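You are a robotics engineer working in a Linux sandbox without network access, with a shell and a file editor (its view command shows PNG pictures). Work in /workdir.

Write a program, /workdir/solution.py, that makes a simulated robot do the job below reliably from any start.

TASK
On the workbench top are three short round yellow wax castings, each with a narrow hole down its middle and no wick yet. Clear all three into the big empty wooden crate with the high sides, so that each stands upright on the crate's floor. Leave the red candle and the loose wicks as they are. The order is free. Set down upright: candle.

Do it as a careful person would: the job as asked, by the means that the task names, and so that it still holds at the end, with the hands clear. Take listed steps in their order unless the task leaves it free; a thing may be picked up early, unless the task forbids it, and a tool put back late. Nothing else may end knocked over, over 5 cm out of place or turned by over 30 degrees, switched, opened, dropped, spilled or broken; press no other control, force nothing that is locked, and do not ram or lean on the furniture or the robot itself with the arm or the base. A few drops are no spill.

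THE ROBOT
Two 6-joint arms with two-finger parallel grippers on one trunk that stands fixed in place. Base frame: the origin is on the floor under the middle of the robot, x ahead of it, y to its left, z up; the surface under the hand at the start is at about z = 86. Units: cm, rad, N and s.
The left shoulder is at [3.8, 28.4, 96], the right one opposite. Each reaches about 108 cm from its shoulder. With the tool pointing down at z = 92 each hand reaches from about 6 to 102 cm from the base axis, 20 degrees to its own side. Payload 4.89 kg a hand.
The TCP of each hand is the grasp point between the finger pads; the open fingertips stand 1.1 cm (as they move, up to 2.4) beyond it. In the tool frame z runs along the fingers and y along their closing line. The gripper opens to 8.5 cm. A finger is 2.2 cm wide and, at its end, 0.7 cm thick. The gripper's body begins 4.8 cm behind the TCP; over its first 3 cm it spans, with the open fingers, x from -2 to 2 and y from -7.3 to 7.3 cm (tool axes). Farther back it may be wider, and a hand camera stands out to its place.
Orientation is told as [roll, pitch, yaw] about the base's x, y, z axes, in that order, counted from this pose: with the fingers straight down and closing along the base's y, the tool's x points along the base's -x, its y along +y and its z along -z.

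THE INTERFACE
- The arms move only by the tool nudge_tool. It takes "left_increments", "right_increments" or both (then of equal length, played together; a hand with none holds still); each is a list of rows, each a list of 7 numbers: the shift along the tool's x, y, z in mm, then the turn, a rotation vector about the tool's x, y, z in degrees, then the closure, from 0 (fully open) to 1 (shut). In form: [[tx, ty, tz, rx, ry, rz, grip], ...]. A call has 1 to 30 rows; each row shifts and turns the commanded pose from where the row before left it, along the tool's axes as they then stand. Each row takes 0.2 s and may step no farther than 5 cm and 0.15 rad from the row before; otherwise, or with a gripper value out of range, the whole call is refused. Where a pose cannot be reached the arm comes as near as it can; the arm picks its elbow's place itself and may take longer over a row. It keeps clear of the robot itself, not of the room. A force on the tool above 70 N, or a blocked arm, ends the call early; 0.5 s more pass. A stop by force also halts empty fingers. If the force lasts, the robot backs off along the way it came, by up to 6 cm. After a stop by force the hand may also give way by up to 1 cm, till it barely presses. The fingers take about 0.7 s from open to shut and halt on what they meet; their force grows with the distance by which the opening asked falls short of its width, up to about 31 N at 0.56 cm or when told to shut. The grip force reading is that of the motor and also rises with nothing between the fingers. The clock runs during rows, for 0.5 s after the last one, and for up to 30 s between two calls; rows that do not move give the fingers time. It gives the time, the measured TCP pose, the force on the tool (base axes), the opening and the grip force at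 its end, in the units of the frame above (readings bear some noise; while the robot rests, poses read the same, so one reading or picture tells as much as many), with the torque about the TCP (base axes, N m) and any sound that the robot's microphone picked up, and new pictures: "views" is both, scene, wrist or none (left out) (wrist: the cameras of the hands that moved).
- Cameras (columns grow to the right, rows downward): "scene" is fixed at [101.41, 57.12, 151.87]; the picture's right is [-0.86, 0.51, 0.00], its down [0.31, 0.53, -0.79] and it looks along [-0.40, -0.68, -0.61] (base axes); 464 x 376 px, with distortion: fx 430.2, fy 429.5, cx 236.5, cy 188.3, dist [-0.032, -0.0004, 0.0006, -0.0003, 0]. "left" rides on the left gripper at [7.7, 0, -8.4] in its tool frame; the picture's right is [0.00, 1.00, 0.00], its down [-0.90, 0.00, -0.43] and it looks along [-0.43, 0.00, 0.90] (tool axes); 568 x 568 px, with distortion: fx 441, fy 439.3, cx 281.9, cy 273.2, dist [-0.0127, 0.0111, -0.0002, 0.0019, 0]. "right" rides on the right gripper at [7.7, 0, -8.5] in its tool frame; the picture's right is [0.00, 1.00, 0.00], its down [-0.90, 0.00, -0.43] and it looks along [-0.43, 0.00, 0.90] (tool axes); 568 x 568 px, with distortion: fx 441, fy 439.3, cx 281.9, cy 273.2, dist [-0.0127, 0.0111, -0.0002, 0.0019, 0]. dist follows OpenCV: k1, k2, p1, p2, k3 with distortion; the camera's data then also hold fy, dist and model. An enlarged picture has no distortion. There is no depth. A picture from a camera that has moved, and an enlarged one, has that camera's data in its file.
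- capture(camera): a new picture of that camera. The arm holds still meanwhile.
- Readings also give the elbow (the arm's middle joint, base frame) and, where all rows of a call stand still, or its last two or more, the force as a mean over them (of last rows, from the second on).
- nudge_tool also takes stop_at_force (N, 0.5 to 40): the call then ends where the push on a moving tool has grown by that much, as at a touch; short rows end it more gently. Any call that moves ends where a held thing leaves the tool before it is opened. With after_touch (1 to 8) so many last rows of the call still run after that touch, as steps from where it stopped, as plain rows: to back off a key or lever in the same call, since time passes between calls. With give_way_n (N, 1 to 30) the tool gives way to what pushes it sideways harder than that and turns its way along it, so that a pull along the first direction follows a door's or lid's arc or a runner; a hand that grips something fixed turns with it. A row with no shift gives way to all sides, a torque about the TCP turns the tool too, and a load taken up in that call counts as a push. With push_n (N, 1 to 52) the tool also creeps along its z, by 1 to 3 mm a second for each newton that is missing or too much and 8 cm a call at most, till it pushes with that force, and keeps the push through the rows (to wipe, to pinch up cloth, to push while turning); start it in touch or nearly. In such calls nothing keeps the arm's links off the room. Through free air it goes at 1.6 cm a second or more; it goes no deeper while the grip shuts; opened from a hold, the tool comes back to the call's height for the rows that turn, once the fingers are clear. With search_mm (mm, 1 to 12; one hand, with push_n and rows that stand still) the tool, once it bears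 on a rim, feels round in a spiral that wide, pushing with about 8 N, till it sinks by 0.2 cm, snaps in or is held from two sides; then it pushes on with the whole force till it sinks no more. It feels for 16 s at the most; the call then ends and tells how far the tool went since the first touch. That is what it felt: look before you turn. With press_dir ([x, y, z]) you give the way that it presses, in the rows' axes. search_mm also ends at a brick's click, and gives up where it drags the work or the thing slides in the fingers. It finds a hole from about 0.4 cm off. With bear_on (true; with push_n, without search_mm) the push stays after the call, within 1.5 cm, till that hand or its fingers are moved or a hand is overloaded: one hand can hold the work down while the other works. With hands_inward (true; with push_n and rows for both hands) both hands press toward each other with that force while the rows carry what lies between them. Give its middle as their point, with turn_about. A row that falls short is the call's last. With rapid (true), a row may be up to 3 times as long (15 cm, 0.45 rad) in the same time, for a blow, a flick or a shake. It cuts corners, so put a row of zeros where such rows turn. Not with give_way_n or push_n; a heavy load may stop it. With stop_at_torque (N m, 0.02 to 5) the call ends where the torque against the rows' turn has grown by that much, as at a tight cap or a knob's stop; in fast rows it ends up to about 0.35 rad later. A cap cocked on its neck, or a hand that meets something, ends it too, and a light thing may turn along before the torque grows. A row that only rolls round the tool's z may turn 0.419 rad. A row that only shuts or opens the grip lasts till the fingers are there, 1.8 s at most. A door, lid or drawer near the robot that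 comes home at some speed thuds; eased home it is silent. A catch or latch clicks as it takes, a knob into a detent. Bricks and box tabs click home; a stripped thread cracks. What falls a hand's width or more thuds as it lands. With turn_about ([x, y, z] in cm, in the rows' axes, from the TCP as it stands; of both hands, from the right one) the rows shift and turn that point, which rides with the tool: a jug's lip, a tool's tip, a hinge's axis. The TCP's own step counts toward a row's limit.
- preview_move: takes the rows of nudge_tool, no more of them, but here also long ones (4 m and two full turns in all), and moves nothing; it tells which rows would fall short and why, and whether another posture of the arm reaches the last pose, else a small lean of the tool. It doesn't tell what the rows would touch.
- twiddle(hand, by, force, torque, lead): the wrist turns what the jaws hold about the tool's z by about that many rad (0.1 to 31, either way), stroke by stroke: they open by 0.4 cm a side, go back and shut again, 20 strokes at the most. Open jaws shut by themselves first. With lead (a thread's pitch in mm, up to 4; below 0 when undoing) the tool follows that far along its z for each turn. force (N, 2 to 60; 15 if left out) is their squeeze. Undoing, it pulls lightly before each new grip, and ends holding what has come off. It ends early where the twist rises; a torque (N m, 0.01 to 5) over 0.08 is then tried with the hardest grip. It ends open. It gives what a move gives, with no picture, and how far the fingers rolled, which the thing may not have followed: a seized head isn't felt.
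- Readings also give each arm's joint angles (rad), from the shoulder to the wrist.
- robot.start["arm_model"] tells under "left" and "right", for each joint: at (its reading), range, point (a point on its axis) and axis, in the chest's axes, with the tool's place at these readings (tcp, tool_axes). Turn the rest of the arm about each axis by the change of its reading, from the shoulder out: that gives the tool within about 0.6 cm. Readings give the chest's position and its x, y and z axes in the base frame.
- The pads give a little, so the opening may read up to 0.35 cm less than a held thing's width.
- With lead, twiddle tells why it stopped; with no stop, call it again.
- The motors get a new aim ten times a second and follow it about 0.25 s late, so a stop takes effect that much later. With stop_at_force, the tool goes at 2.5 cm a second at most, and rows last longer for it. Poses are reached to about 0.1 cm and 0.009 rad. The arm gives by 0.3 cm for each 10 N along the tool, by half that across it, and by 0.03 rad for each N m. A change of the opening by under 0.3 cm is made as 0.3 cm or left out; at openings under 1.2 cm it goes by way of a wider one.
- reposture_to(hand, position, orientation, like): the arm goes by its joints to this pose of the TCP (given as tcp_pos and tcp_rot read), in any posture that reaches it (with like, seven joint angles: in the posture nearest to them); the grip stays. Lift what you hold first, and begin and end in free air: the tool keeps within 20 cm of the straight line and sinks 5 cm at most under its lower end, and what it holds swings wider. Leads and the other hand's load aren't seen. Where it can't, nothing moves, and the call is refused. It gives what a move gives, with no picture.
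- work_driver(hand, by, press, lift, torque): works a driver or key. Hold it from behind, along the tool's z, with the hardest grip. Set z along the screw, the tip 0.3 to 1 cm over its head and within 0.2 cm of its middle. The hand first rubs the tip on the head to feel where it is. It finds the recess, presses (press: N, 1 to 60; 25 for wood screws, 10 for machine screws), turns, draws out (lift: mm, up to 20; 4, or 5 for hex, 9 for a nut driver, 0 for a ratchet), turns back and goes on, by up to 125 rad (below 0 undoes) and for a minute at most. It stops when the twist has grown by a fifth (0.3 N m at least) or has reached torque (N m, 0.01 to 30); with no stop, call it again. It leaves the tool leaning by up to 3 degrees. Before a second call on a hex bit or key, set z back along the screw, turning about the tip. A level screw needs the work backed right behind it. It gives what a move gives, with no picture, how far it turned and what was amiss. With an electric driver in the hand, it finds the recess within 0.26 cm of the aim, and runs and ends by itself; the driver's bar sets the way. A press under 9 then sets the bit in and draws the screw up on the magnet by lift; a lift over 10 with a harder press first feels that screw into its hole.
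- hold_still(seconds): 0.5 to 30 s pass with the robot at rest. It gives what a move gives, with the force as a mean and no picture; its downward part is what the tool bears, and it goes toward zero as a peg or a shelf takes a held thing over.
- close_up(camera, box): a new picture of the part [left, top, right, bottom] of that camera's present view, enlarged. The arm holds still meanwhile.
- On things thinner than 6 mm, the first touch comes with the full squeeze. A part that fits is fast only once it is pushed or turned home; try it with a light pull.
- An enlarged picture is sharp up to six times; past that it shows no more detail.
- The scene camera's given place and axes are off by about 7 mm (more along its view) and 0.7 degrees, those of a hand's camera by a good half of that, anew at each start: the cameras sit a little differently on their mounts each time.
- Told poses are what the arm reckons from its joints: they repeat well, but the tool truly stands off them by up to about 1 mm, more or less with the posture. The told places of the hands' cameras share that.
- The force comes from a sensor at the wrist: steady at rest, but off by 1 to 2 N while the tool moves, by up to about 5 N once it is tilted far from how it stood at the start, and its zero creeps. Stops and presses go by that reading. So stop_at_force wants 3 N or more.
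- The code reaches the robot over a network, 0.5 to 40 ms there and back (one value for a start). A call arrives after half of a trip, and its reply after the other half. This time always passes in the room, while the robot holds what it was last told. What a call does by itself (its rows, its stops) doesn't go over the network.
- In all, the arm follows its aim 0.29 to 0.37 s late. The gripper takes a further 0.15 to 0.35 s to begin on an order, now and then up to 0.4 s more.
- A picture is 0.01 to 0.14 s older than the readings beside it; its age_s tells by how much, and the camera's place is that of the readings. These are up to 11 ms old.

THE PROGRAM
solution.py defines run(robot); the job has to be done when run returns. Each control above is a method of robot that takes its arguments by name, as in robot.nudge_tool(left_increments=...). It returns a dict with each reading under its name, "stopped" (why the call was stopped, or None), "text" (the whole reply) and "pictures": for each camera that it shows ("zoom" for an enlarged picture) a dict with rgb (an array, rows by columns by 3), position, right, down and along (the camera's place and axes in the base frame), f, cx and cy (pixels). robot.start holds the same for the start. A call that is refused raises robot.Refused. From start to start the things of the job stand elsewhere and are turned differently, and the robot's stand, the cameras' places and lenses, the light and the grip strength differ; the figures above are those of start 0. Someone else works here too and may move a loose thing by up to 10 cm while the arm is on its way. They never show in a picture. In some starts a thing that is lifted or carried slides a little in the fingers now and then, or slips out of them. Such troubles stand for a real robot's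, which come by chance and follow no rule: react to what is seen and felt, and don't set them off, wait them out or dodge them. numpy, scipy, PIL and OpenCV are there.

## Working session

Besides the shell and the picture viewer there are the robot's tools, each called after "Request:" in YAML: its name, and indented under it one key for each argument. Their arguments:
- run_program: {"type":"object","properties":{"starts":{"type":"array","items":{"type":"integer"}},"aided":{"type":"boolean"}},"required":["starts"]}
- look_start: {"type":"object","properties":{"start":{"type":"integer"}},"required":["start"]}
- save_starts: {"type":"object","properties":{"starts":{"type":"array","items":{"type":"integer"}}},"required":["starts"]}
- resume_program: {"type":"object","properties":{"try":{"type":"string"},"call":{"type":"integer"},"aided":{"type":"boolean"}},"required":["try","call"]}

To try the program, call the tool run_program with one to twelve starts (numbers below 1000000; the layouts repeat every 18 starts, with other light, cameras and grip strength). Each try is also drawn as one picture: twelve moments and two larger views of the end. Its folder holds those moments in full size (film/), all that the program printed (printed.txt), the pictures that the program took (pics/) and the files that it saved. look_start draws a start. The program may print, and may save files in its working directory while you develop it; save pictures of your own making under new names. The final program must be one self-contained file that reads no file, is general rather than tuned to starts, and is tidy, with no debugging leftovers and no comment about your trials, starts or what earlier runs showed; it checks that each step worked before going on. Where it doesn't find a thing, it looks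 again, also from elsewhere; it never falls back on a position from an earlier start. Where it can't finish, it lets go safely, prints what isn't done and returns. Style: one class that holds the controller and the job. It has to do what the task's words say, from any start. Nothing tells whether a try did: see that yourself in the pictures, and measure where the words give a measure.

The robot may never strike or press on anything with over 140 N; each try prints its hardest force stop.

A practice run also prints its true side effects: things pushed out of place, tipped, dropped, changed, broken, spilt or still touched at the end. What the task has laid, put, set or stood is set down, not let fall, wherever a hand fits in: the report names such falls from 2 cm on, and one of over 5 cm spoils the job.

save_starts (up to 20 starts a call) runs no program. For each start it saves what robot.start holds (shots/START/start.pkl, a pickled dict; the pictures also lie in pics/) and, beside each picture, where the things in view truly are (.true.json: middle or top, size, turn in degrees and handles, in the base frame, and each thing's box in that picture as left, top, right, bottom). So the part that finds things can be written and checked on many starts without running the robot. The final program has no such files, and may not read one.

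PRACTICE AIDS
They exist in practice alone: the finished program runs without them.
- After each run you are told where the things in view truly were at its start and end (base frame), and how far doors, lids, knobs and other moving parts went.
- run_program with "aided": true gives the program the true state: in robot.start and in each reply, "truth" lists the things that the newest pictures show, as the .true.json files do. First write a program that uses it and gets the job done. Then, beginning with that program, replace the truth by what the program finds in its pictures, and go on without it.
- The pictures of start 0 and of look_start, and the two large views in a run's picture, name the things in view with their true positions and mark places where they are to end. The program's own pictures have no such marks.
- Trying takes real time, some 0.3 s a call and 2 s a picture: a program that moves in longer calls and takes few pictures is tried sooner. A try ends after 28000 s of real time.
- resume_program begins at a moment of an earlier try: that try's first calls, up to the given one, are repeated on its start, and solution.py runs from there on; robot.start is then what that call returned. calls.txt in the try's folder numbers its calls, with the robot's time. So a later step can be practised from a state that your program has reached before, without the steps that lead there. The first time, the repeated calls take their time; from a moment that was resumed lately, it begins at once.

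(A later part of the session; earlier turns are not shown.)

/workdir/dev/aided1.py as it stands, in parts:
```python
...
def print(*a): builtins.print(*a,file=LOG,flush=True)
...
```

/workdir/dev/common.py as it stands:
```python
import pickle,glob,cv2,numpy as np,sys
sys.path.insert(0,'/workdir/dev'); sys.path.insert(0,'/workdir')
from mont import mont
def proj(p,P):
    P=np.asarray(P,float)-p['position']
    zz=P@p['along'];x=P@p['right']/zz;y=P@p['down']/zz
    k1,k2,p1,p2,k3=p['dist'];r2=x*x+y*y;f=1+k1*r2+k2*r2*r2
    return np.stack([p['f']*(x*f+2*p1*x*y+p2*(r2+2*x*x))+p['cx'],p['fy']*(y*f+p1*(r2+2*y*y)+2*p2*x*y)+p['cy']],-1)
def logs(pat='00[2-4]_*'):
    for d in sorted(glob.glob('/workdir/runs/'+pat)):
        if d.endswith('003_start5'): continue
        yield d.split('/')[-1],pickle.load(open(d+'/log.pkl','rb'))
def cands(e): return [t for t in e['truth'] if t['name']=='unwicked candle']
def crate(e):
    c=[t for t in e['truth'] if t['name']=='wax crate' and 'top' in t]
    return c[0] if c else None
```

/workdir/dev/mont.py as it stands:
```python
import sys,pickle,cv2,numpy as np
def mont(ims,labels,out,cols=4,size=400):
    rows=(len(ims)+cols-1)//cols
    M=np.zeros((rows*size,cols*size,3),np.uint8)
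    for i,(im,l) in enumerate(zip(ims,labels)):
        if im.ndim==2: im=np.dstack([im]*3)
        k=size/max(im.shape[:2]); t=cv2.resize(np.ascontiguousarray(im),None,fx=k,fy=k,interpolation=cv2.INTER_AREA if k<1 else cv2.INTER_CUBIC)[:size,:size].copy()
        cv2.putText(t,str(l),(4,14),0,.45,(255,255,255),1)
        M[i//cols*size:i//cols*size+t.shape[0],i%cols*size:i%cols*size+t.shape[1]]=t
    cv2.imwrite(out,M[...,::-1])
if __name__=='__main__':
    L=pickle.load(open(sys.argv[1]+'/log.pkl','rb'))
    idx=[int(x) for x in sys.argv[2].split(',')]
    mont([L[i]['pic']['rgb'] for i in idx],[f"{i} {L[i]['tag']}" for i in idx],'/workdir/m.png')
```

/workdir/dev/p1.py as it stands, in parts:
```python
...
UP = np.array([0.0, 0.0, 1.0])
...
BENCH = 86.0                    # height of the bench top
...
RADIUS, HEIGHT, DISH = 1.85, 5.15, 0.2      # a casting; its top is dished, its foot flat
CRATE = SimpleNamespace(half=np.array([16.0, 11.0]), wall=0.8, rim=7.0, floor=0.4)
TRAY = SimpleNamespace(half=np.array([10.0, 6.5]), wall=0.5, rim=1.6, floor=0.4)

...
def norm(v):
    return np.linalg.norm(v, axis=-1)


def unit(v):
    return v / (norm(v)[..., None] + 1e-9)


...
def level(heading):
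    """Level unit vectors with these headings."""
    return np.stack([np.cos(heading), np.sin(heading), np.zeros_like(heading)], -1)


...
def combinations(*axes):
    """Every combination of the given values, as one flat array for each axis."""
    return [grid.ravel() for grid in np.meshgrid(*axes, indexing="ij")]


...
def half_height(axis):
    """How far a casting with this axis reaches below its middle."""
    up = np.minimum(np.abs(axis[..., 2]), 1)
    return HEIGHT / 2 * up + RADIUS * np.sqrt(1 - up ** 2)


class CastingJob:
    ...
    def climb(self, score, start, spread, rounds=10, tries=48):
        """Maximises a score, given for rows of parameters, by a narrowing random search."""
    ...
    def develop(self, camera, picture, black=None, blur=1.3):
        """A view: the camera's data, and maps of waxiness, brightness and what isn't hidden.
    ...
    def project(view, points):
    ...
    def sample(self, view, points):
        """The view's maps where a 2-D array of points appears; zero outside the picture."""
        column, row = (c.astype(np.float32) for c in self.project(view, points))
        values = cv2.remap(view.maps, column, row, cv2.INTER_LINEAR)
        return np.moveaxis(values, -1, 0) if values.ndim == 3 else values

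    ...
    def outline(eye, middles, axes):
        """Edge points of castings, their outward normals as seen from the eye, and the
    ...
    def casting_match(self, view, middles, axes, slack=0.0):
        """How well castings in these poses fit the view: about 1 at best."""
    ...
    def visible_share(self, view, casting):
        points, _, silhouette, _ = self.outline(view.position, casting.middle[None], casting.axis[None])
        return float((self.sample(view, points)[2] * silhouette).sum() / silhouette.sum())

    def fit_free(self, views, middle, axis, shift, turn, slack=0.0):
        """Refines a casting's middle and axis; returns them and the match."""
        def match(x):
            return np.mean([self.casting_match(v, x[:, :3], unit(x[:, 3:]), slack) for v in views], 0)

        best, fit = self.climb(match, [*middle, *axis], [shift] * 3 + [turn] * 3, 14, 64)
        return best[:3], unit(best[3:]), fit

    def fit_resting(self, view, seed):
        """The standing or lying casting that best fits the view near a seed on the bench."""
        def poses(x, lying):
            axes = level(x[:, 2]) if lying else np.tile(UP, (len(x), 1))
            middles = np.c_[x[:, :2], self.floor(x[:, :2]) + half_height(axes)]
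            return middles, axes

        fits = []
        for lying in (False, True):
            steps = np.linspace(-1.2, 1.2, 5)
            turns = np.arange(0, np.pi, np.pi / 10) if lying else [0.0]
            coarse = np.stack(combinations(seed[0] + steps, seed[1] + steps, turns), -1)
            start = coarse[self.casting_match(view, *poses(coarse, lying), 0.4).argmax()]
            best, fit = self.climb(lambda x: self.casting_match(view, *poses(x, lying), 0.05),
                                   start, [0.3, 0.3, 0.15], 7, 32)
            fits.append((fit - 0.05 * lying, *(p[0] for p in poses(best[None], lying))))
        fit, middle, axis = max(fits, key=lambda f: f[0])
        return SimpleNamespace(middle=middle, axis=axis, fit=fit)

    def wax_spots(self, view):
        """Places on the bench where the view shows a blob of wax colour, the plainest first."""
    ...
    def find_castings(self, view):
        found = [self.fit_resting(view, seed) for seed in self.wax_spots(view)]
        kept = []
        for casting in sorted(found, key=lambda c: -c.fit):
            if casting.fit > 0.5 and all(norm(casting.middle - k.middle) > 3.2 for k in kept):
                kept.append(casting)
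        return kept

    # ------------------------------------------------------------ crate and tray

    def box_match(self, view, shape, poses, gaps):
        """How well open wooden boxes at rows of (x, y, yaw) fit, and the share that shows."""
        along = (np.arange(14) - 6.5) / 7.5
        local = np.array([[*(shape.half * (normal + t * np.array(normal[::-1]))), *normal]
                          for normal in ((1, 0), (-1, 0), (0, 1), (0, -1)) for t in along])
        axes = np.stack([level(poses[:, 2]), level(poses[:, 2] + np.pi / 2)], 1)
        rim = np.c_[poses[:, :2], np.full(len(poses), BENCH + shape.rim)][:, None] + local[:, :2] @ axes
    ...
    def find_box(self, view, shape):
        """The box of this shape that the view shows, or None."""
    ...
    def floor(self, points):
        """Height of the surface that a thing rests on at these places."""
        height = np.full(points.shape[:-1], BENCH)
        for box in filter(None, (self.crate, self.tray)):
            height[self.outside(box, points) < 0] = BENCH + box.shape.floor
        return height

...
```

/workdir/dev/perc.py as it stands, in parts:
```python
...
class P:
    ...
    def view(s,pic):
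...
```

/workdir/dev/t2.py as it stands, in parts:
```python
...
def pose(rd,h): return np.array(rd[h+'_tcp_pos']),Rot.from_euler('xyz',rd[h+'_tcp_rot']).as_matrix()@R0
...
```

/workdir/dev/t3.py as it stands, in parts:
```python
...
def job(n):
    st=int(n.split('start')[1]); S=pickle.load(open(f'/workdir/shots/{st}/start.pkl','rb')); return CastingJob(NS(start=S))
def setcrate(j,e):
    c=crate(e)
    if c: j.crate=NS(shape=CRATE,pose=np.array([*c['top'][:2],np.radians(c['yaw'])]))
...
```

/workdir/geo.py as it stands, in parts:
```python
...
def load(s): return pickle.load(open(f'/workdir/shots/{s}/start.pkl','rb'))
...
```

View /workdir/m.png

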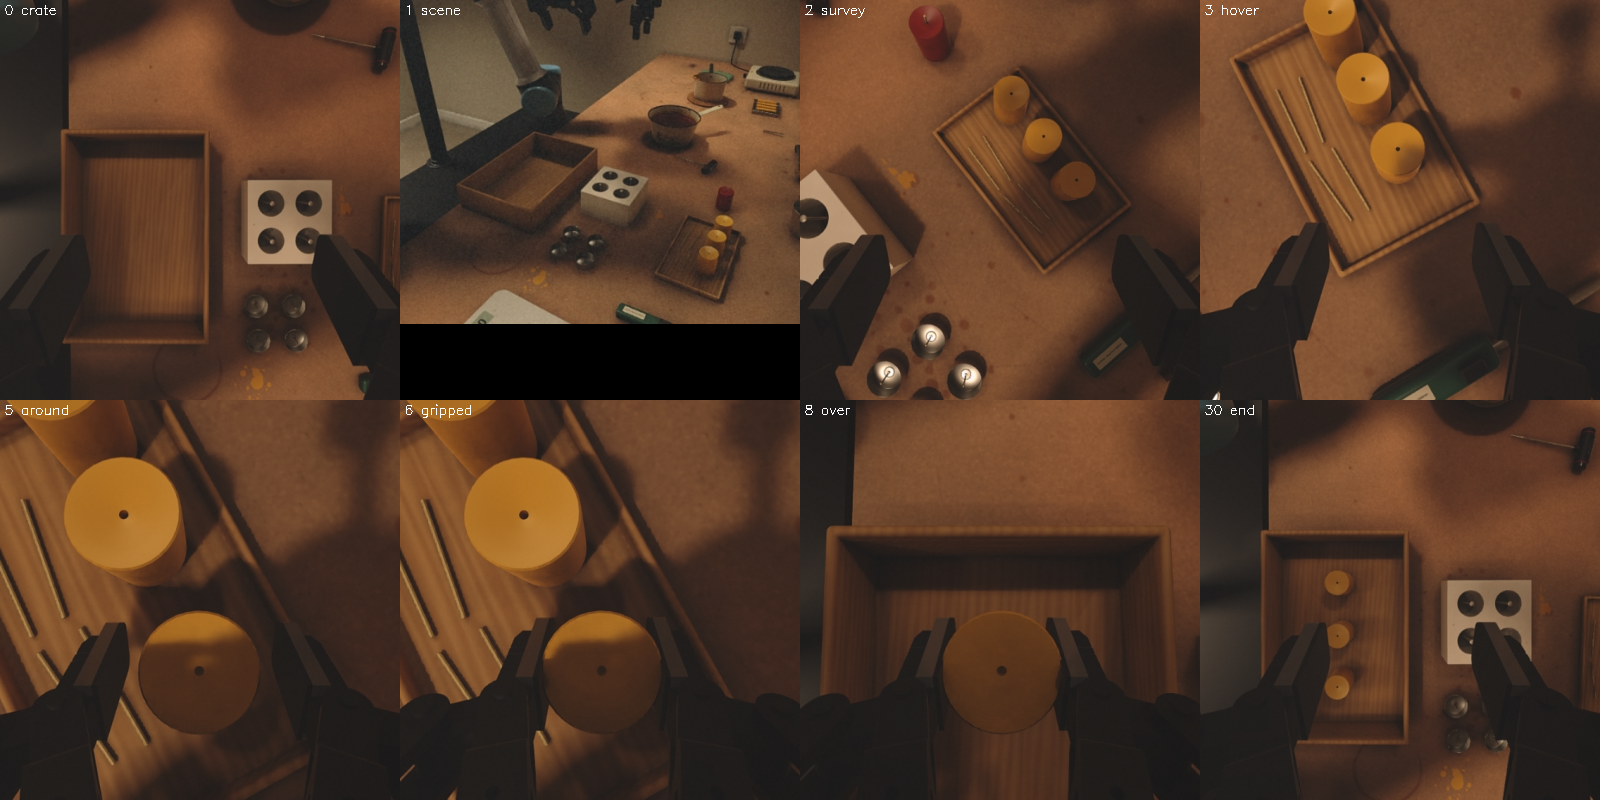

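```bash
cd /workdir/dev; cat > t4.py <<'E'
from t3 import *
import p1
from multiprocessing import Pool
def one(a):
    n,L=a
    j=job(n); out=[n[4:].ljust(8)]
    for tag in('crate','scene','end'):
        es=[e for e in L if e['tag']==tag]
        if not es: continue
        e=es[0]; j.now.update(e['read']); v=j.develop(e['cam'],e['pic']); t=time.time(); b=j.find_box(v,CRATE); c=crate(e)
        if b is None: out.append(tag+' NONE'); continue
        out.append('%s %5.2f %5.2f %5.1f f%.2f s%.2f %.1fs'%(tag[:2],*(b.pose[:2]-c['top'][:2]),(np.degrees(b.pose[2])-c['yaw']+90)%180-90,b.fit,b.share,time.time()-t))
    e=[e for e in L if e['tag']=='survey'][0]; j.now.update(e['read']); v=j.develop(e['cam'],e['pic']); b=j.find_box(v,TRAY)
    if b is None: out.append('tray NONE')
    else:
        def sc(x):
            return np.array([j.box_match(v,NS(half=r[3:5],wall=.5,rim=1.6),r[None,:3],(.2,.4))[0][0] for r in x])
        x,f=j.climb(sc,[*b.pose,10,6.5],[.3,.3,.02,.4,.4],12)
        out.append('tray f%.2f s%.2f'%(b.fit,b.share)+' %s %.2f'%(x[3:].round(2),f))
    return ' | '.join(out)
if __name__=='__main__':
    with Pool(4) as p:
        for r in p.map(one,list(logs())): print(r)
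E
nproc; time python3 t4.py
```

```text
2
start0   | cr  0.09 -0.12  -0.7 f1.08 s1.00 0.6s | sc  0.44  0.58  -1.3 f0.92 s1.00 1.1s | en  0.01 -0.17   0.0 f1.05 s0.86 0.5s | tray f1.19 s0.91 [10.03  6.49] 1.19
start1   | cr  0.09  0.32   0.1 f1.10 s1.00 0.4s | scene NONE | en  0.06  0.30  -0.1 f1.08 s0.77 0.4s | tray f0.86 s1.00 [10.41  6.5 ] 0.97
start2   | cr  0.63  0.13  -0.1 f1.09 s0.86 0.8s | scene NONE | en  0.60  0.10  -0.1 f1.10 s0.73 0.8s | tray f1.11 s1.00 [10.24  6.34] 1.29
start3   | cr  0.13  0.15   0.4 f1.08 s0.89 1.3s | sc -1.14 -0.68   0.1 f0.84 s1.00 2.1s | en  0.23  0.14   0.1 f1.10 s0.82 1.0s | tray f1.10 s1.00 [10.37  6.29] 1.24
start4   | cr -0.09  0.21  -0.3 f1.15 s0.71 0.3s | sc  0.05 -9.43   0.6 f0.88 s0.70 0.9s | end NONE | tray f1.03 s1.00 [10.2   6.27] 1.23
start6   | cr  0.53 -0.30  -0.4 f1.14 s0.89 0.6s | sc -0.10  0.49   0.4 f0.83 s1.00 0.9s | en  0.53 -0.29  -0.3 f1.15 s0.88 0.3s | tray f1.16 s1.00 [10.31  6.43] 1.16
start0   | cr  0.16 -0.11  -0.4 f1.09 s1.00 0.8s | sc  0.45  0.58  -1.3 f0.93 s1.00 0.9s | en  0.36 -0.15  -0.8 f1.12 s0.86 0.2s | tray f1.20 s1.00 [10.37  6.43] 1.16
start10  | cr  0.51  0.20  -0.5 f1.23 s0.73 0.7s | sc -0.27  0.30   0.2 f0.86 s1.00 1.5s | en  0.30  0.12   0.7 f1.22 s0.71 0.7s | tray f1.24 s1.00 [10.2   6.43] 1.31
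start12  | cr  0.44 -0.23   1.3 f1.03 s1.00 0.9s | sc  0.58  1.56   0.3 f0.79 s1.00 0.7s | en  0.45 -0.22   1.0 f1.01 s0.79 0.9s | tray f1.10 s1.00 [9.98 6.29] 1.19
start15  | cr  0.04 -0.38  -0.4 f1.16 s0.70 0.7s | scene NONE | end NONE | tray f1.15 s1.00 [10.18  6.28] 1.28
start6   | cr  0.45 -0.33  -0.5 f1.13 s0.89 0.3s | sc -0.10  0.51   0.4 f0.83 s1.00 0.4s | en  0.52 -0.28  -0.4 f1.13 s0.86 0.3s | tray f1.17 s1.00 [10.35  6.46] 1.23
start7   | cr  0.71 -0.30   0.7 f0.97 s1.00 0.4s | sc -0.76 -0.09  -1.7 f0.88 s1.00 1.4s | en  0.90 -0.42  -0.5 f0.97 s0.88 0.5s | tray f1.25 s1.00 [10.23  6.45] 1.30
start8   | cr  0.65 -0.43   0.8 f1.01 s1.00 0.2s | scene NONE | en  0.56 -0.43   0.8 f1.01 s0.89 0.2s | tray f1.25 s1.00 [10.35  6.34] 1.33
start9   | cr  0.01  0.31  -0.4 f1.16 s0.86 0.4s | scene NONE | en  0.06  0.24  -0.3 f1.16 s0.79 0.2s | tray f0.97 s1.00 [10.21  6.47] 1.13
real	0m18.271s
user	0m26.951s
sys	0m3.003s
```

```bash
cd /workdir/dev; sed -i 's/half=np.array(\[10.0, 6.5\])/half=np.array([10.2, 6.4])/' p1.py; cat > t5.py <<'E'
from t3 import *
from multiprocessing import Pool
def one(a):
    n,L=a
    j=job(n); out=[]; stats={}
    e=[e for e in L if e['tag']=='survey'][0]; j.now.update(e['read']); v=j.develop(e['cam'],e['pic']); j.tray=j.find_box(v,TRAY); setcrate(j,L[0])
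    for i,e in enumerate(L):
        if e['tag'] not in('crate','scene','survey','hover','pre','around','placed','end','scene_end'): continue
        j.now.update(e['read']); v=j.develop(e['cam'],e['pic']); t=time.time(); F=j.find_castings(v); t=time.time()-t
        T=cands(e); used=set(); S=stats.setdefault(e['tag'],dict(ok=[],miss=[],false=[],t=[])); S['t'].append(t)
        for c in T:
            m=NS(middle=np.array(c['centre']),axis=UP); sh=j.visible_share(v,m)
            k=[k for k,f in enumerate(F) if norm(f.middle[:2]-m.middle[:2])<2.5]
            if k:
                f=F[k[0]]; used.add(k[0])
                if (f.axis[2]>.5)!=(c['tilt']<20): S['false'].append((n,i,'pose',round(sh,2),round(f.fit,2)))
                else: S['ok'].append((norm(f.middle[:2]-m.middle[:2]),f.fit,sh))
            elif sh>.6: S['miss'].append((n,i,round(sh,2)))
        S['false']+=[(n,i,f.middle.round(0).tolist(),round(f.fit,2),round(j.visible_share(v,f),2)) for k,f in enumerate(F) if k not in used]
    return stats
if __name__=='__main__':
    with Pool(2) as p: R=p.map(one,list(logs()))
    for tag in R[0]:
        g=lambda k:sum((r[tag][k] for r in R if tag in r),[])
        ok=np.array(g('ok')).reshape(-1,3); full=ok[ok[:,2]>.8]
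        print(tag,len(ok),'err',np.percentile(full[:,0],[50,90,100]).round(2) if len(full) else '','fit',np.percentile(full[:,1],[0,10,50]).round(2) if len(full) else '','t',round(np.mean(g('t')),2),'\n  miss',len(g('miss')),g('miss')[:8],'\n  false',len(g('false')),g('false')[:8])
E
time python3 t5.py
```

```text
crate 0 err  fit  t 0.06 
  miss 0 [] 
  false 0 []
scene 29 err [1.47 2.21 2.49] fit [0.7  0.73 0.85] t 0.18 
  miss 11 [('002_start0', 1, 1.0), ('003_start1', 1, 1.0), ('003_start2', 1, 1.0), ('003_start6', 1, 1.0), ('004_start0', 1, 1.0), ('004_start10', 1, 1.0), ('004_start15', 1, 1.0), ('004_start15', 1, 1.0)] 
  false 11 [('002_start0', 1, [97.0, -0.0, 89.0], 0.78, 1.0), ('002_start0', 1, [110.0, -27.0, 88.0], 0.57, 0.67), ('003_start2', 1, 'pose', 1.0, 0.78), ('004_start0', 1, [97.0, -0.0, 89.0], 0.78, 1.0), ('004_start0', 1, [110.0, -27.0, 88.0], 0.57, 0.67), ('004_start10', 1, 'pose', 1.0, 0.77), ('004_start10', 1, [64.0, 43.0, 88.0], 0.58, 1.0), ('004_start10', 1, [107.0, 42.0, 88.0], 0.51, 1.0)]
survey 42 err [0.31 0.52 0.6 ] fit [0.81 0.85 0.93] t 0.14 
  miss 0 [] 
  false 0 []
hover 92 err [0.19 0.34 0.46] fit [0.68 0.8  0.92] t 0.11 
  miss 1 [('003_start3', 5, 1.0)] 
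  false 0 []
pre 88 err [0.17 0.28 0.43] fit [0.64 0.83 0.97] t 0.11 
  miss 3 [('003_start3', 4, 1.0), ('003_start3', 6, 1.0), ('004_start9', 4, 1.0)] 
  false 0 []
around 74 err [0.16 0.29 0.32] fit [0.63 0.83 0.92] t 0.1 
  miss 1 [('004_start9', 5, 1.0)] 
  false 0 []
placed 81 err [0.18 0.3  0.52] fit [0.66 0.75 0.92] t 0.1 
  miss 0 [] 
  false 0 []
end 38 err [0.24 0.52 0.61] fit [0.58 0.72 0.8 ] t 0.14 
  miss 1 [('004_start15', 30, 1.0)] 
  false 0 []
real	0m21.965s
user	0m32.464s
sys	0m3.001s
```

```bash
cd /workdir/dev; cat > t6.py <<'E'
from t3 import *
def draw(j,v,F,im):
    for f in F:
        P,_,s,r=j.outline(v.position,f.middle[None],f.axis[None]); u,w=j.project(v,P[0])
        for a,b,k in zip(u,w,s[0]+r[0]):
            if k>0: cv2.circle(im,(int(round(a)),int(round(b))),1,(0,255,0),-1)
        cv2.putText(im,'%.2f'%f.fit,(int(u.mean()),int(w.mean())),0,.6,(255,255,255),1)
if __name__=='__main__':
  D=dict(logs()); ims=[]; ims2=[]
  for n,i in [('003_start3',5),('003_start3',4),('004_start9',5),('004_start15',30)]:
    L=D[n]; j=job(n); e=[e for e in L if e['tag']=='survey'][0]; j.now.update(e['read']); v=j.develop(e['cam'],e['pic']); j.tray=j.find_box(v,TRAY); setcrate(j,L[0])
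    e=L[i]; j.now.update(e['read']); v=j.develop(e['cam'],e['pic']); im=np.clip(v.rgb*1.5,0,255).astype('u1'); sp=j.wax_spots(v)
    draw(j,v,[j.fit_resting(v,s) for s in sp],im); ims.append(im); ims2.append((np.clip((v.maps[...,0]-.5)*2,0,1)*255*(.5+.5*v.maps[...,2])).astype('u1')); print(sp.tolist(),[c['centre'] for c in cands(e)])
  mont(ims+ims2,range(8),'/workdir/m.png',4,380)
E
python3 t6.py
```

```text
[[86.25, -6.25], [86.75, 2.0]] [[86.8, 3.0, 89.0], [86.4, -2.6, 89.0], [85.9, -7.2, 89.0]]
[[86.25, -6.0], [86.75, 2.5]] [[86.8, 3.0, 89.0], [86.4, -2.6, 89.0], [85.9, -7.2, 89.0]]
[[81.25, -5.25], [81.25, -12.75]] [[81.8, -2.0, 89.0], [81.4, -7.6, 89.0], [81.0, -13.2, 89.0]]
[[43.5, 9.0], [44.75, 23.75], [60.75, -14.75]] [[43.0, 8.5, 89.0], [44.0, 16.0, 89.0], [44.9, 24.4, 89.0]]
```

View /workdir/m.png

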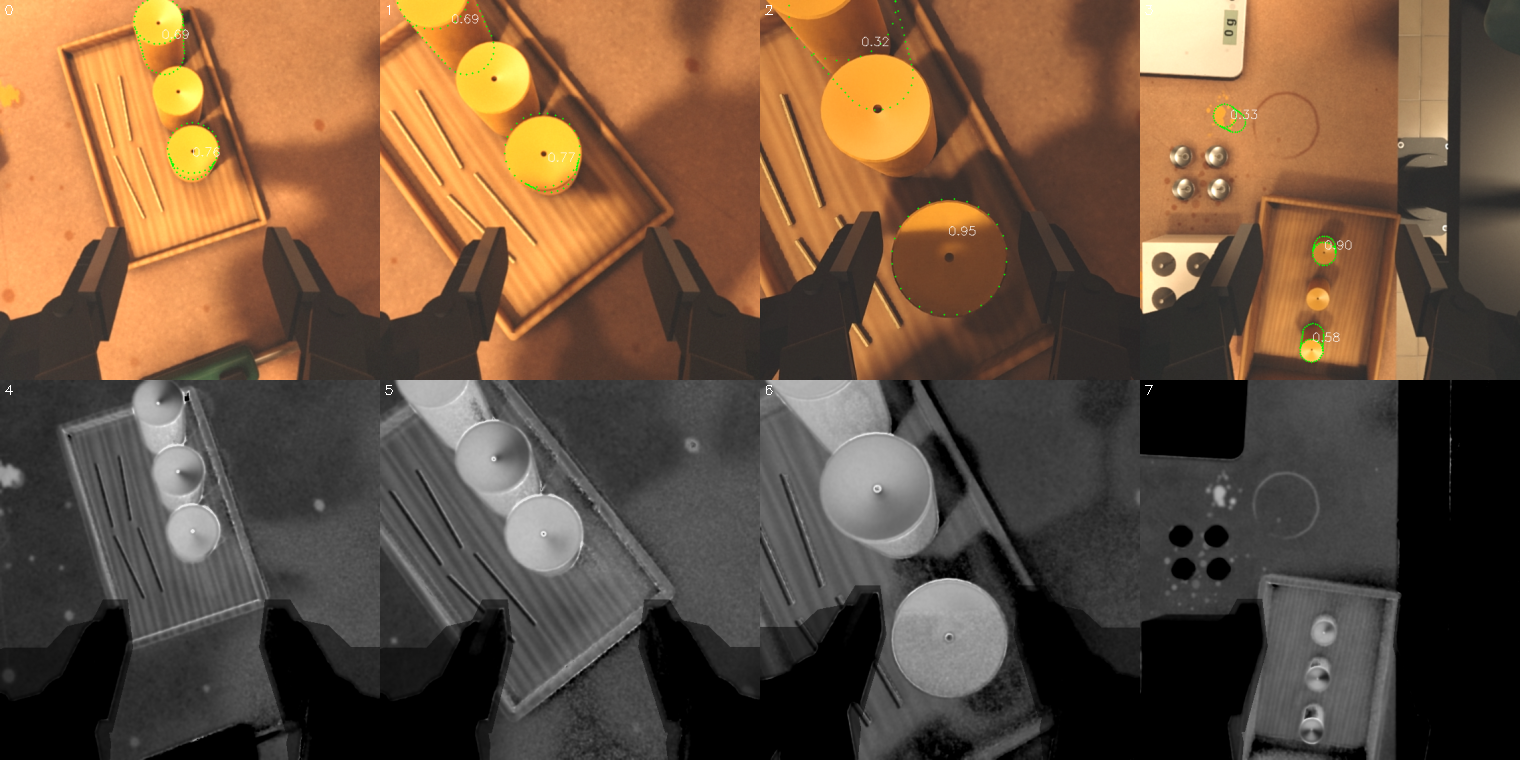

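```bash
cd /workdir/dev; python3 - <<'E'
s=open('p1.py').read()
a=s.index('    def fit_resting('); b=s.index('    # ------------------------------------------------------------ crate and tray')
new='''    def resting(self, rows, lying):
        """Middles and axes of castings that stand or lie at rows of (x, y, heading)."""
        axes = level(rows[:, 2]) if lying else np.tile(UP, (len(rows), 1))
        return np.c_[rows[:, :2], self.floor(rows[:, :2]) + half_height(axes)], axes

    def wax_spots(self, view):
        """Places on the bench that the view shows mostly in the colour of wax."""
        x, y = np.meshgrid(np.arange(10, 116, 0.25), np.arange(-60, 61, 0.25), indexing="ij")
        waxiness, _, shown = self.sample(view, np.stack([x, y, np.full_like(x, BENCH + 3)], -1))
        wax = ndimage.gaussian_filter(np.clip((waxiness - 0.72) / 0.12, 0, 1) * shown, 4)[::3, ::3]
        best = np.argsort(-wax.ravel())[:min(700, (wax > 0.3).sum())]
        return np.c_[x[::3, ::3].ravel()[best], y[::3, ::3].ravel()[best]]

    def find_castings(self, view):
        """The standing and lying castings that a view shows, the plainest first."""
        spots, found = self.wax_spots(view), []
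        for lying in (False, True) if len(spots) else ():
            spot, heading = combinations(np.arange(len(spots)), np.arange(8 if lying else 1) * np.pi / 8)
            rows = np.c_[spots[spot], heading]
            fits = self.casting_match(view, *self.resting(rows, lying), 0.4)
            for _ in range(6):
                if fits.max() < 0.2:
                    break
                seed = rows[fits.argmax()]
                fits[norm(rows[:, :2] - seed[:2]) < 2.5] = 0
                row, fit = self.climb(lambda x: self.casting_match(view, *self.resting(x, lying), 0.05),
                                      seed, [0.35, 0.35, 0.15], 7, 32)
                (middle,), (axis,) = self.resting(row[None], lying)
                found.append(SimpleNamespace(middle=middle, axis=axis, fit=fit - 0.05 * lying))
        kept = []
        for casting in sorted(found, key=lambda c: -c.fit):
            if casting.fit > 0.5 and all(norm(casting.middle - k.middle) > 3.2 for k in kept):
                kept.append(casting)
        return kept

'''
open('p1.py','w').write(s[:a]+new+s[b:])
E
time python3 t5.py
```

```text
crate 0 err  fit  t 0.04 
  miss 0 [] 
  false 0 []
scene 34 err [1.41 2.21 2.35] fit [0.7  0.75 0.83] t 0.24 
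  miss 5 [('002_start0', 1, 1.0), ('003_start1', 1, 1.0), ('004_start0', 1, 1.0), ('004_start8', 1, 1.0), ('004_start9', 1, 1.0)] 
  false 24 [('002_start0', 1, [97.0, -0.0, 89.0], 0.78, 1.0), ('002_start0', 1, [96.0, -9.0, 88.0], 0.62, 1.0), ('003_start1', 1, [86.0, 0.0, 89.0], 0.64, 1.0), ('003_start2', 1, [87.0, 0.0, 88.0], 0.76, 1.0), ('003_start3', 1, [86.0, -8.0, 88.0], 0.61, 1.0), ('003_start4', 1, 'pose', 1.0, 0.6), ('003_start4', 1, [86.0, -9.0, 88.0], 0.57, 1.0), ('003_start6', 1, [82.0, 11.0, 88.0], 0.79, 1.0)]
survey 42 err [0.31 0.52 0.6 ] fit [0.81 0.85 0.93] t 0.18 
  miss 0 [] 
  false 0 []
hover 93 err [0.19 0.35 0.46] fit [0.64 0.77 0.92] t 0.14 
  miss 0 [] 
  false 2 [('002_start0', 3, [96.0, -9.0, 88.0], 0.54, 0.67), ('004_start0', 3, [96.0, -8.0, 89.0], 0.51, 0.5)]
pre 92 err [0.17 0.28 0.43] fit [0.51 0.81 0.97] t 0.13 
  miss 0 [] 
  false 0 []
around 76 err [0.16 0.28 0.33] fit [0.63 0.81 0.92] t 0.13 
  miss 0 [] 
  false 0 []
placed 81 err [0.19 0.3  0.53] fit [0.66 0.75 0.91] t 0.12 
  miss 0 [] 
  false 0 []
end 39 err [0.25 0.51 0.62] fit [0.58 0.72 0.8 ] t 0.16 
  miss 0 [] 
  false 0 []
real	0m24.916s
user	0m39.678s
sys	0m2.647s
```

```bash
cd /workdir/dev; python3 - <<'E'
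from common import *
L=pickle.load(open('/workdir/runs/005_start6/log.pkl','rb'))
for i,e in enumerate(L): print(i,e['tag'],e['cam'],e['pic']['rgb'].shape,round(e['pic']['f']),e['pic']['position'].round(1),e['pic']['along'].round(2),list(e['pic'].keys())[7:],[(c['centre'],c['tilt'],c['yaw']) for c in cands(e) if c['tilt']>10] if e['truth'] else None)
S=pickle.load(open('/workdir/shots/3/start.pkl','rb'))
mont([e['pic']['rgb'] for e in L][:7]+[S['pictures']['scene']['rgb']],range(8),'/workdir/m.png',4,400)
T={}
for n,L in logs():
    for e in L:
        if e['tag'] in('high','over','low','lifted','down'):
            p=np.array(e['read'][e['cam']+'_tcp_pos']); c=min(cands(e),key=lambda c:np.linalg.norm(c['centre']-p))
            if c['tilt']>0 or p[2]-c['centre'][2]>2: print(n,e['tag'],c['tilt'],(c['centre']-p).round(1),end=' | ')
E
```

```text
0 end left (568, 568, 3) 441 [ 25.8   2.  109. ] [-0.01  0.   -1.  ] ['fy', 'dist', 'model', 'age_s', 'rgb'] [([35.0, 1.9, 88.3], 90, -84.0)]Traceback (most recent call last):
  File "<stdin>", line 3, in <module>
KeyError: 'cam'
```

View /workdir/m.png

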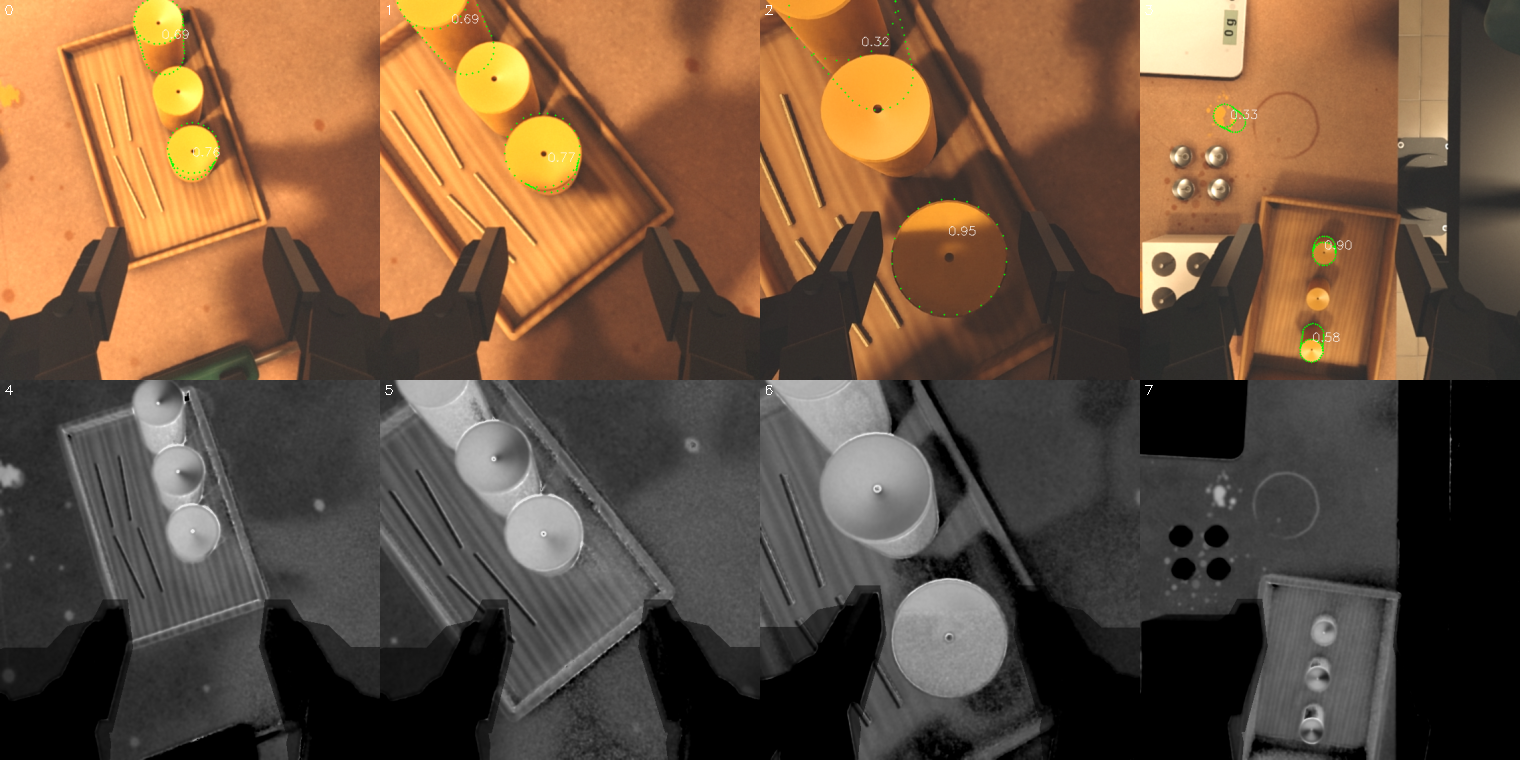

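```bash
cd /workdir/dev; python3 - <<'E'
from common import *
L=pickle.load(open('/workdir/runs/005_start6/log.pkl','rb'))
for i,e in enumerate(L): print(i,e['tag'],e['pic']['rgb'].shape,round(e['pic']['f']),e['pic']['position'].round(1),e['pic']['along'].round(2),list(e.keys()),list(e['pic'].keys())[7:])
S=pickle.load(open('/workdir/shots/3/start.pkl','rb'))
mont([e['pic']['rgb'] for e in L][:7]+[S['pictures']['scene']['rgb']],range(8),'/workdir/m.png',4,400)
T={}
for n,L in logs():
    for e in L:
        if e['tag'] in('high','over','low','lifted','down'):
            p=np.array(e['read'][e['cam']+'_tcp_pos']); c=min(cands(e),key=lambda c:np.linalg.norm(c['centre']-p))
            if c['tilt']>0 or p[2]-c['centre'][2]>2: print(n[2:],e['tag'],c['tilt'],(c['centre']-p).round(1)[2],end=' | ')
E
```

```text
0 end (568, 568, 3) 441 [ 25.8   2.  109. ] [-0.01  0.   -1.  ] ['tag', 'cam', 'pic', 'truth', 'read'] ['fy', 'dist', 'model', 'age_s', 'rgb']
1 zoom (568, 568, 3) 1556 [ 25.8   2.  109. ] [-0.01  0.   -1.  ] ['tag', 'pic'] ['age_s', 'rgb']
2 end (568, 568, 3) 441 [ 29.    2.  106.5] [ 0.43  0.   -0.9 ] ['tag', 'cam', 'pic', 'truth', 'read'] ['fy', 'dist', 'model', 'age_s', 'rgb']
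3 zoom (568, 568, 3) 1556 [ 29.    2.  106.5] [ 0.43  0.   -0.9 ] ['tag', 'pic'] ['age_s', 'rgb']
4 end (568, 568, 3) 441 [ 44.    2.  108.4] [-0.49  0.13 -0.86] ['tag', 'cam', 'pic', 'truth', 'read'] ['fy', 'dist', 'model', 'age_s', 'rgb']
5 zoom (568, 568, 3) 1558 [ 44.    2.  108.4] [-0.49  0.13 -0.86] ['tag', 'pic'] ['age_s', 'rgb']
6 end (568, 568, 3) 441 [ 35.    2.  110.4] [-0.    0.01 -1.  ] ['tag', 'cam', 'pic', 'truth', 'read'] ['fy', 'dist', 'model', 'age_s', 'rgb']
7 zoom (568, 568, 3) 1557 [ 35.    2.  110.4] [-0.    0.01 -1.  ] ['tag', 'pic'] ['age_s', 'rgb']
2_start0 lifted 0 -3.8 | 2_start0 over 2 -4.7 | 2_start0 down 0 -4.0 | 2_start0 lifted 0 -4.7 | 2_start0 over 0 -11.4 | 3_start1 lifted 1 -1.6 | 3_start1 high 1 -1.6 | 3_start1 over 1 -1.5 | 3_start2 over 1 -1.5 | 3_start2 lifted 1 -1.5 | 3_start2 over 1 -1.5 | 3_start2 low 1 -1.5 | 3_start3 lifted 1 -1.6 | 3_start4 over 1 -1.5 | 3_start4 high 1 -1.7 | 3_start4 lifted 1 -1.6 | 3_start4 high 1 -1.6 | 3_start6 lifted 1 -1.5 | 3_start6 lifted 2 -4.6 | 3_start6 high 1 -4.6 | 3_start6 over 90 -13.1 | 4_start0 over 3 -1.9 | 4_start0 low 3 -2.0 | 4_start0 down 3 -1.9 | 4_start0 high 1 -1.5 | 4_start0 low 1 -1.5 | 4_start10 high 1 -1.5 | 4_start10 low 1 -1.5 | 4_start12 high 1 -1.6 | 4_start12 over 4 -2.2 | 4_start12 low 5 -2.2 | 4_start12 down 4 -2.3 | 4_start12 over 3 -2.2 | 4_start12 low 3 -2.2 | 4_start12 down 3 -2.2 | 4_start15 over 1 -1.7 | 4_start15 low 1 -1.6 | 4_start15 down 1 -1.7 | 4_start15 high 1 -1.7 | 4_start15 over 4 -2.0 | 4_start15 low 6 -2.3 | 4_start15 down 5 -2.4 | 4_start15 over 1 -1.6 | 4_start15 low 1 -1.6 | 4_start15 down 1 -1.6 | 4_start6 high 1 -2.5 | 4_start6 over 1 -2.8 | 4_start6 low 1 -2.8 | 4_start6 down 1 -2.8 | 4_start6 over 1 -1.6 | 4_start6 down 1 -1.6 | 4_start6 high 1 -1.5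 | 4_start8 high 0 -12.5 | 4_start8 high 1 -1.5 | 4_start8 down 1 -1.6 | 4_start9 high 1 -1.6 | 4_start9 down 1 -1.6 | 
```

View /workdir/m.png

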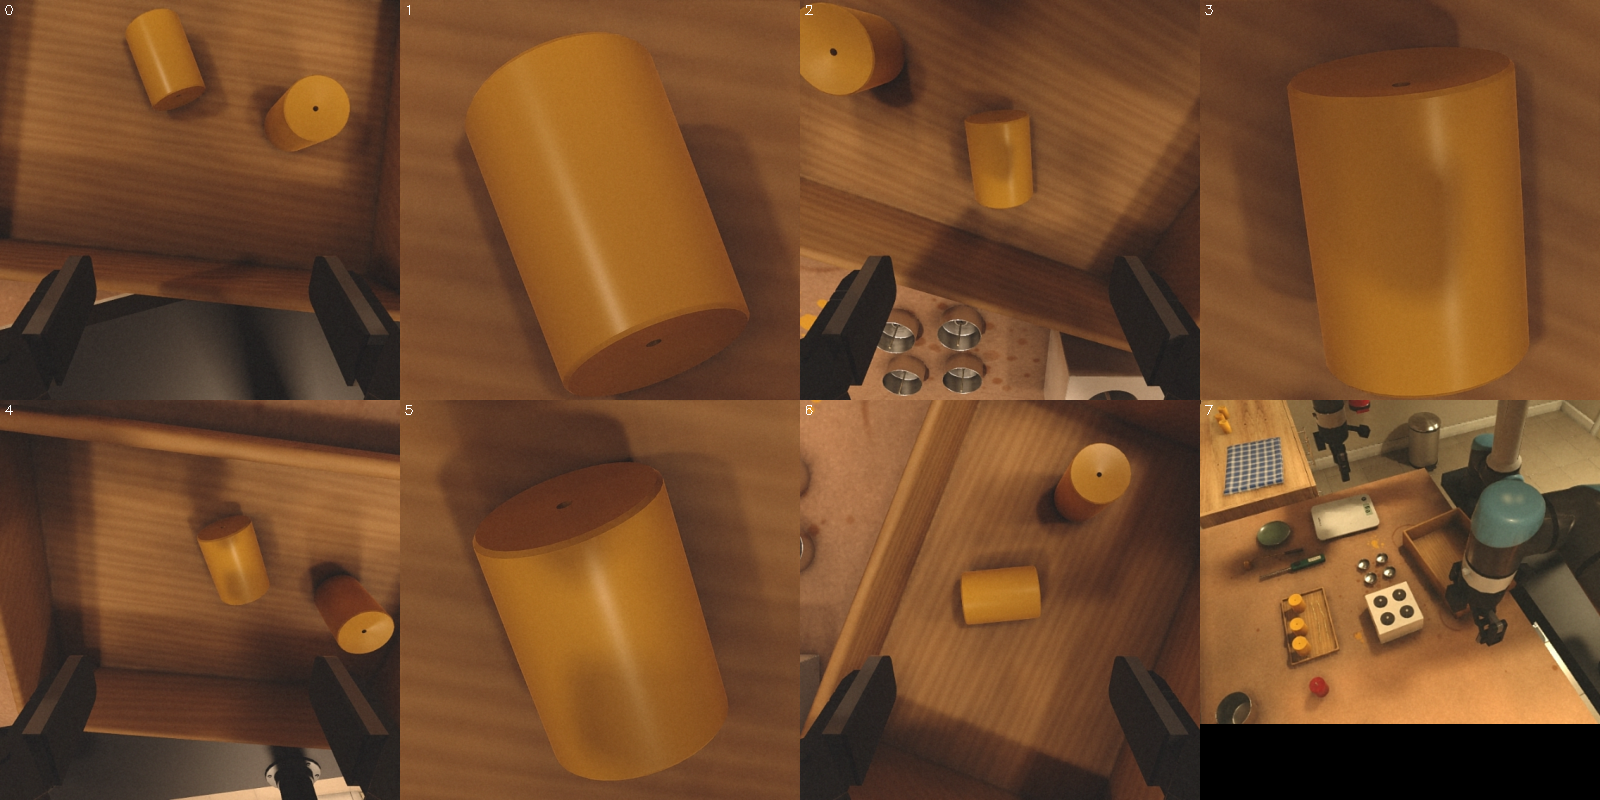

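```bash
cd /workdir/dev; python3 - <<'E'
s=open('p1.py').read()
b=s.index('    # ------------------------------------------------------------ crate and tray')
new='''    def hole_depth(self, view, casting):
        """How far the hole in the end that faces the camera lies under that end's rim, or None."""
        middle, axis, fit = self.fit_free([view], casting.middle, casting.axis, 0.2, 0.05)
        middle, axis, fit = self.fit_free([view], middle, axis, 0.1, 0.02)
        end = axis * np.sign(axis @ (view.position - middle))
        sideways = unit(np.cross(end, view.position - middle))
        angles = np.arange(12)[:, None] * np.pi / 6
        ring = np.cos(angles) * sideways + np.sin(angles) * np.cross(sideways, end)
        depth, shift = combinations(np.linspace(-0.4, 0.6, 51), np.linspace(-0.2, 0.2, 11))
        centres = middle + (HEIGHT / 2 - depth[:, None]) * end + shift[:, None] * sideways
        inner, outer = (self.sample(view, centres[:, None] + r * ring)[1].mean(1) for r in (0.09, 0.3))
        darkness = outer - inner
        if fit < 0.5 or darkness.max() < 0.06:
            return None
        return float(np.average(depth, weights=np.maximum(darkness - 0.6 * darkness.max(), 0)))

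'''
open('p1.py','w').write(s[:b]+new+s[b:])
E
cat > t7.py <<'E'
from t3 import *
from t6 import draw
L=pickle.load(open('/workdir/runs/005_start6/log.pkl','rb')); j=job('start6')
setcrate(j,dict(logs('003_start6'))['003_start6'][0]); ims=[]
for i in(0,2,4):
    e=L[i]; j.now.update(e['read']); v=j.develop('left',e['pic']); F=j.find_castings(v); print([(f.middle.round(2),f.axis.round(2),round(f.fit,2)) for f in F])
    c=[f for f in F if f.axis[2]<.5][0]
    z=j.develop('left',L[i+1]['pic'],v.black,2.)
    print(i,'native',[np.round(j.hole_depth(v,c) or -9,2) for _ in range(3)],'zoom',[np.round(j.hole_depth(z,c) or -9,2) for _ in range(4)])
    m,a,f=j.fit_free([z],c.middle,c.axis,.2,.05); im=np.clip(z.rgb*1.5,0,255).astype('u1'); draw(j,z,[NS(middle=m,axis=a,fit=f)],im); ims+=[im,(np.clip((z.maps[...,0]-.5)*2,0,1)*255).astype('u1')]
mont(ims,range(6),'/workdir/m.png',3,450)
R=[]
for n,L in logs('004*'):
    j=job(n); e=[e for e in L if e['tag']=='survey'][0]; j.now.update(e['read']); v=j.develop(e['cam'],e['pic']); j.tray=j.find_box(v,TRAY); setcrate(j,L[0]); out=[]
    for e in L:
        if e['tag'] not in('hover','pre','placed','survey'): continue
        j.now.update(e['read']); v=j.develop(e['cam'],e['pic'])
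        for c in j.find_castings(v):
            s=unit(v.position-c.middle-[0,0,2.6]); ang=np.degrees(np.arccos(s[2]))
            if ang>20 and j.visible_share(v,c)>.95: out.append('%d:%.2f'%(ang,j.hole_depth(v,c) or -9))
    print(n,*out)
E
python3 t7.py
```

```text
[(array([35.17,  1.93, 88.25]), array([0.99, 0.1 , 0.  ]), 0.94), (array([29.09, -5.6 , 88.98]), array([0., 0., 1.]), 0.9)]
0 native [np.float64(0.24), np.float64(0.24), np.float64(0.24)] zoom [np.float64(0.24), np.float64(0.24), np.float64(0.24), np.float64(0.24)]
[(array([34.73,  1.93, 88.25]), array([1. , 0.1, 0. ]), 0.95), (array([28.74, -5.51, 88.98]), array([0., 0., 1.]), 0.72)]
2 native [np.int64(-9), np.int64(-9), np.int64(-9)] zoom [np.float64(0.25), np.float64(0.25), np.float64(0.25), np.float64(0.16)]
[(array([35.22,  1.97, 88.25]), array([1.  , 0.08, 0.  ]), 0.88), (array([25.92, -7.34, 88.25]), array([-0.3 ,  0.96,  0.  ]), 0.55), (array([28.99, -5.48, 88.98]), array([0., 0., 1.]), 0.51)]
4 native [np.float64(-0.02), np.float64(-0.01), np.float64(-0.01)] zoom [np.float64(-0.04), np.float64(-0.05), np.float64(-0.04), np.float64(-0.04)]
004_start0 21:0.13 23:0.25 21:0.19 26:0.41 26:0.28
004_start10 24:0.39 25:0.13 24:0.19 27:0.43 27:0.20
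004_start12 25:0.11 23:0.17 20:0.19 30:0.14 31:0.13 32:0.20
004_start15 20:0.19 24:0.48 22:0.35 24:0.18 21:0.18
004_start6 23:0.09 23:0.27 20:0.19 30:0.20 32:0.17 33:0.52
004_start7 20:0.17 24:0.51 22:0.39 24:0.25 25:0.26
004_start8 22:0.08 25:0.51 24:0.39 25:0.25 25:0.27 26:0.19 24:0.22
004_start9 22:0.52 26:0.48 23:0.32 25:0.20 24:0.15
```

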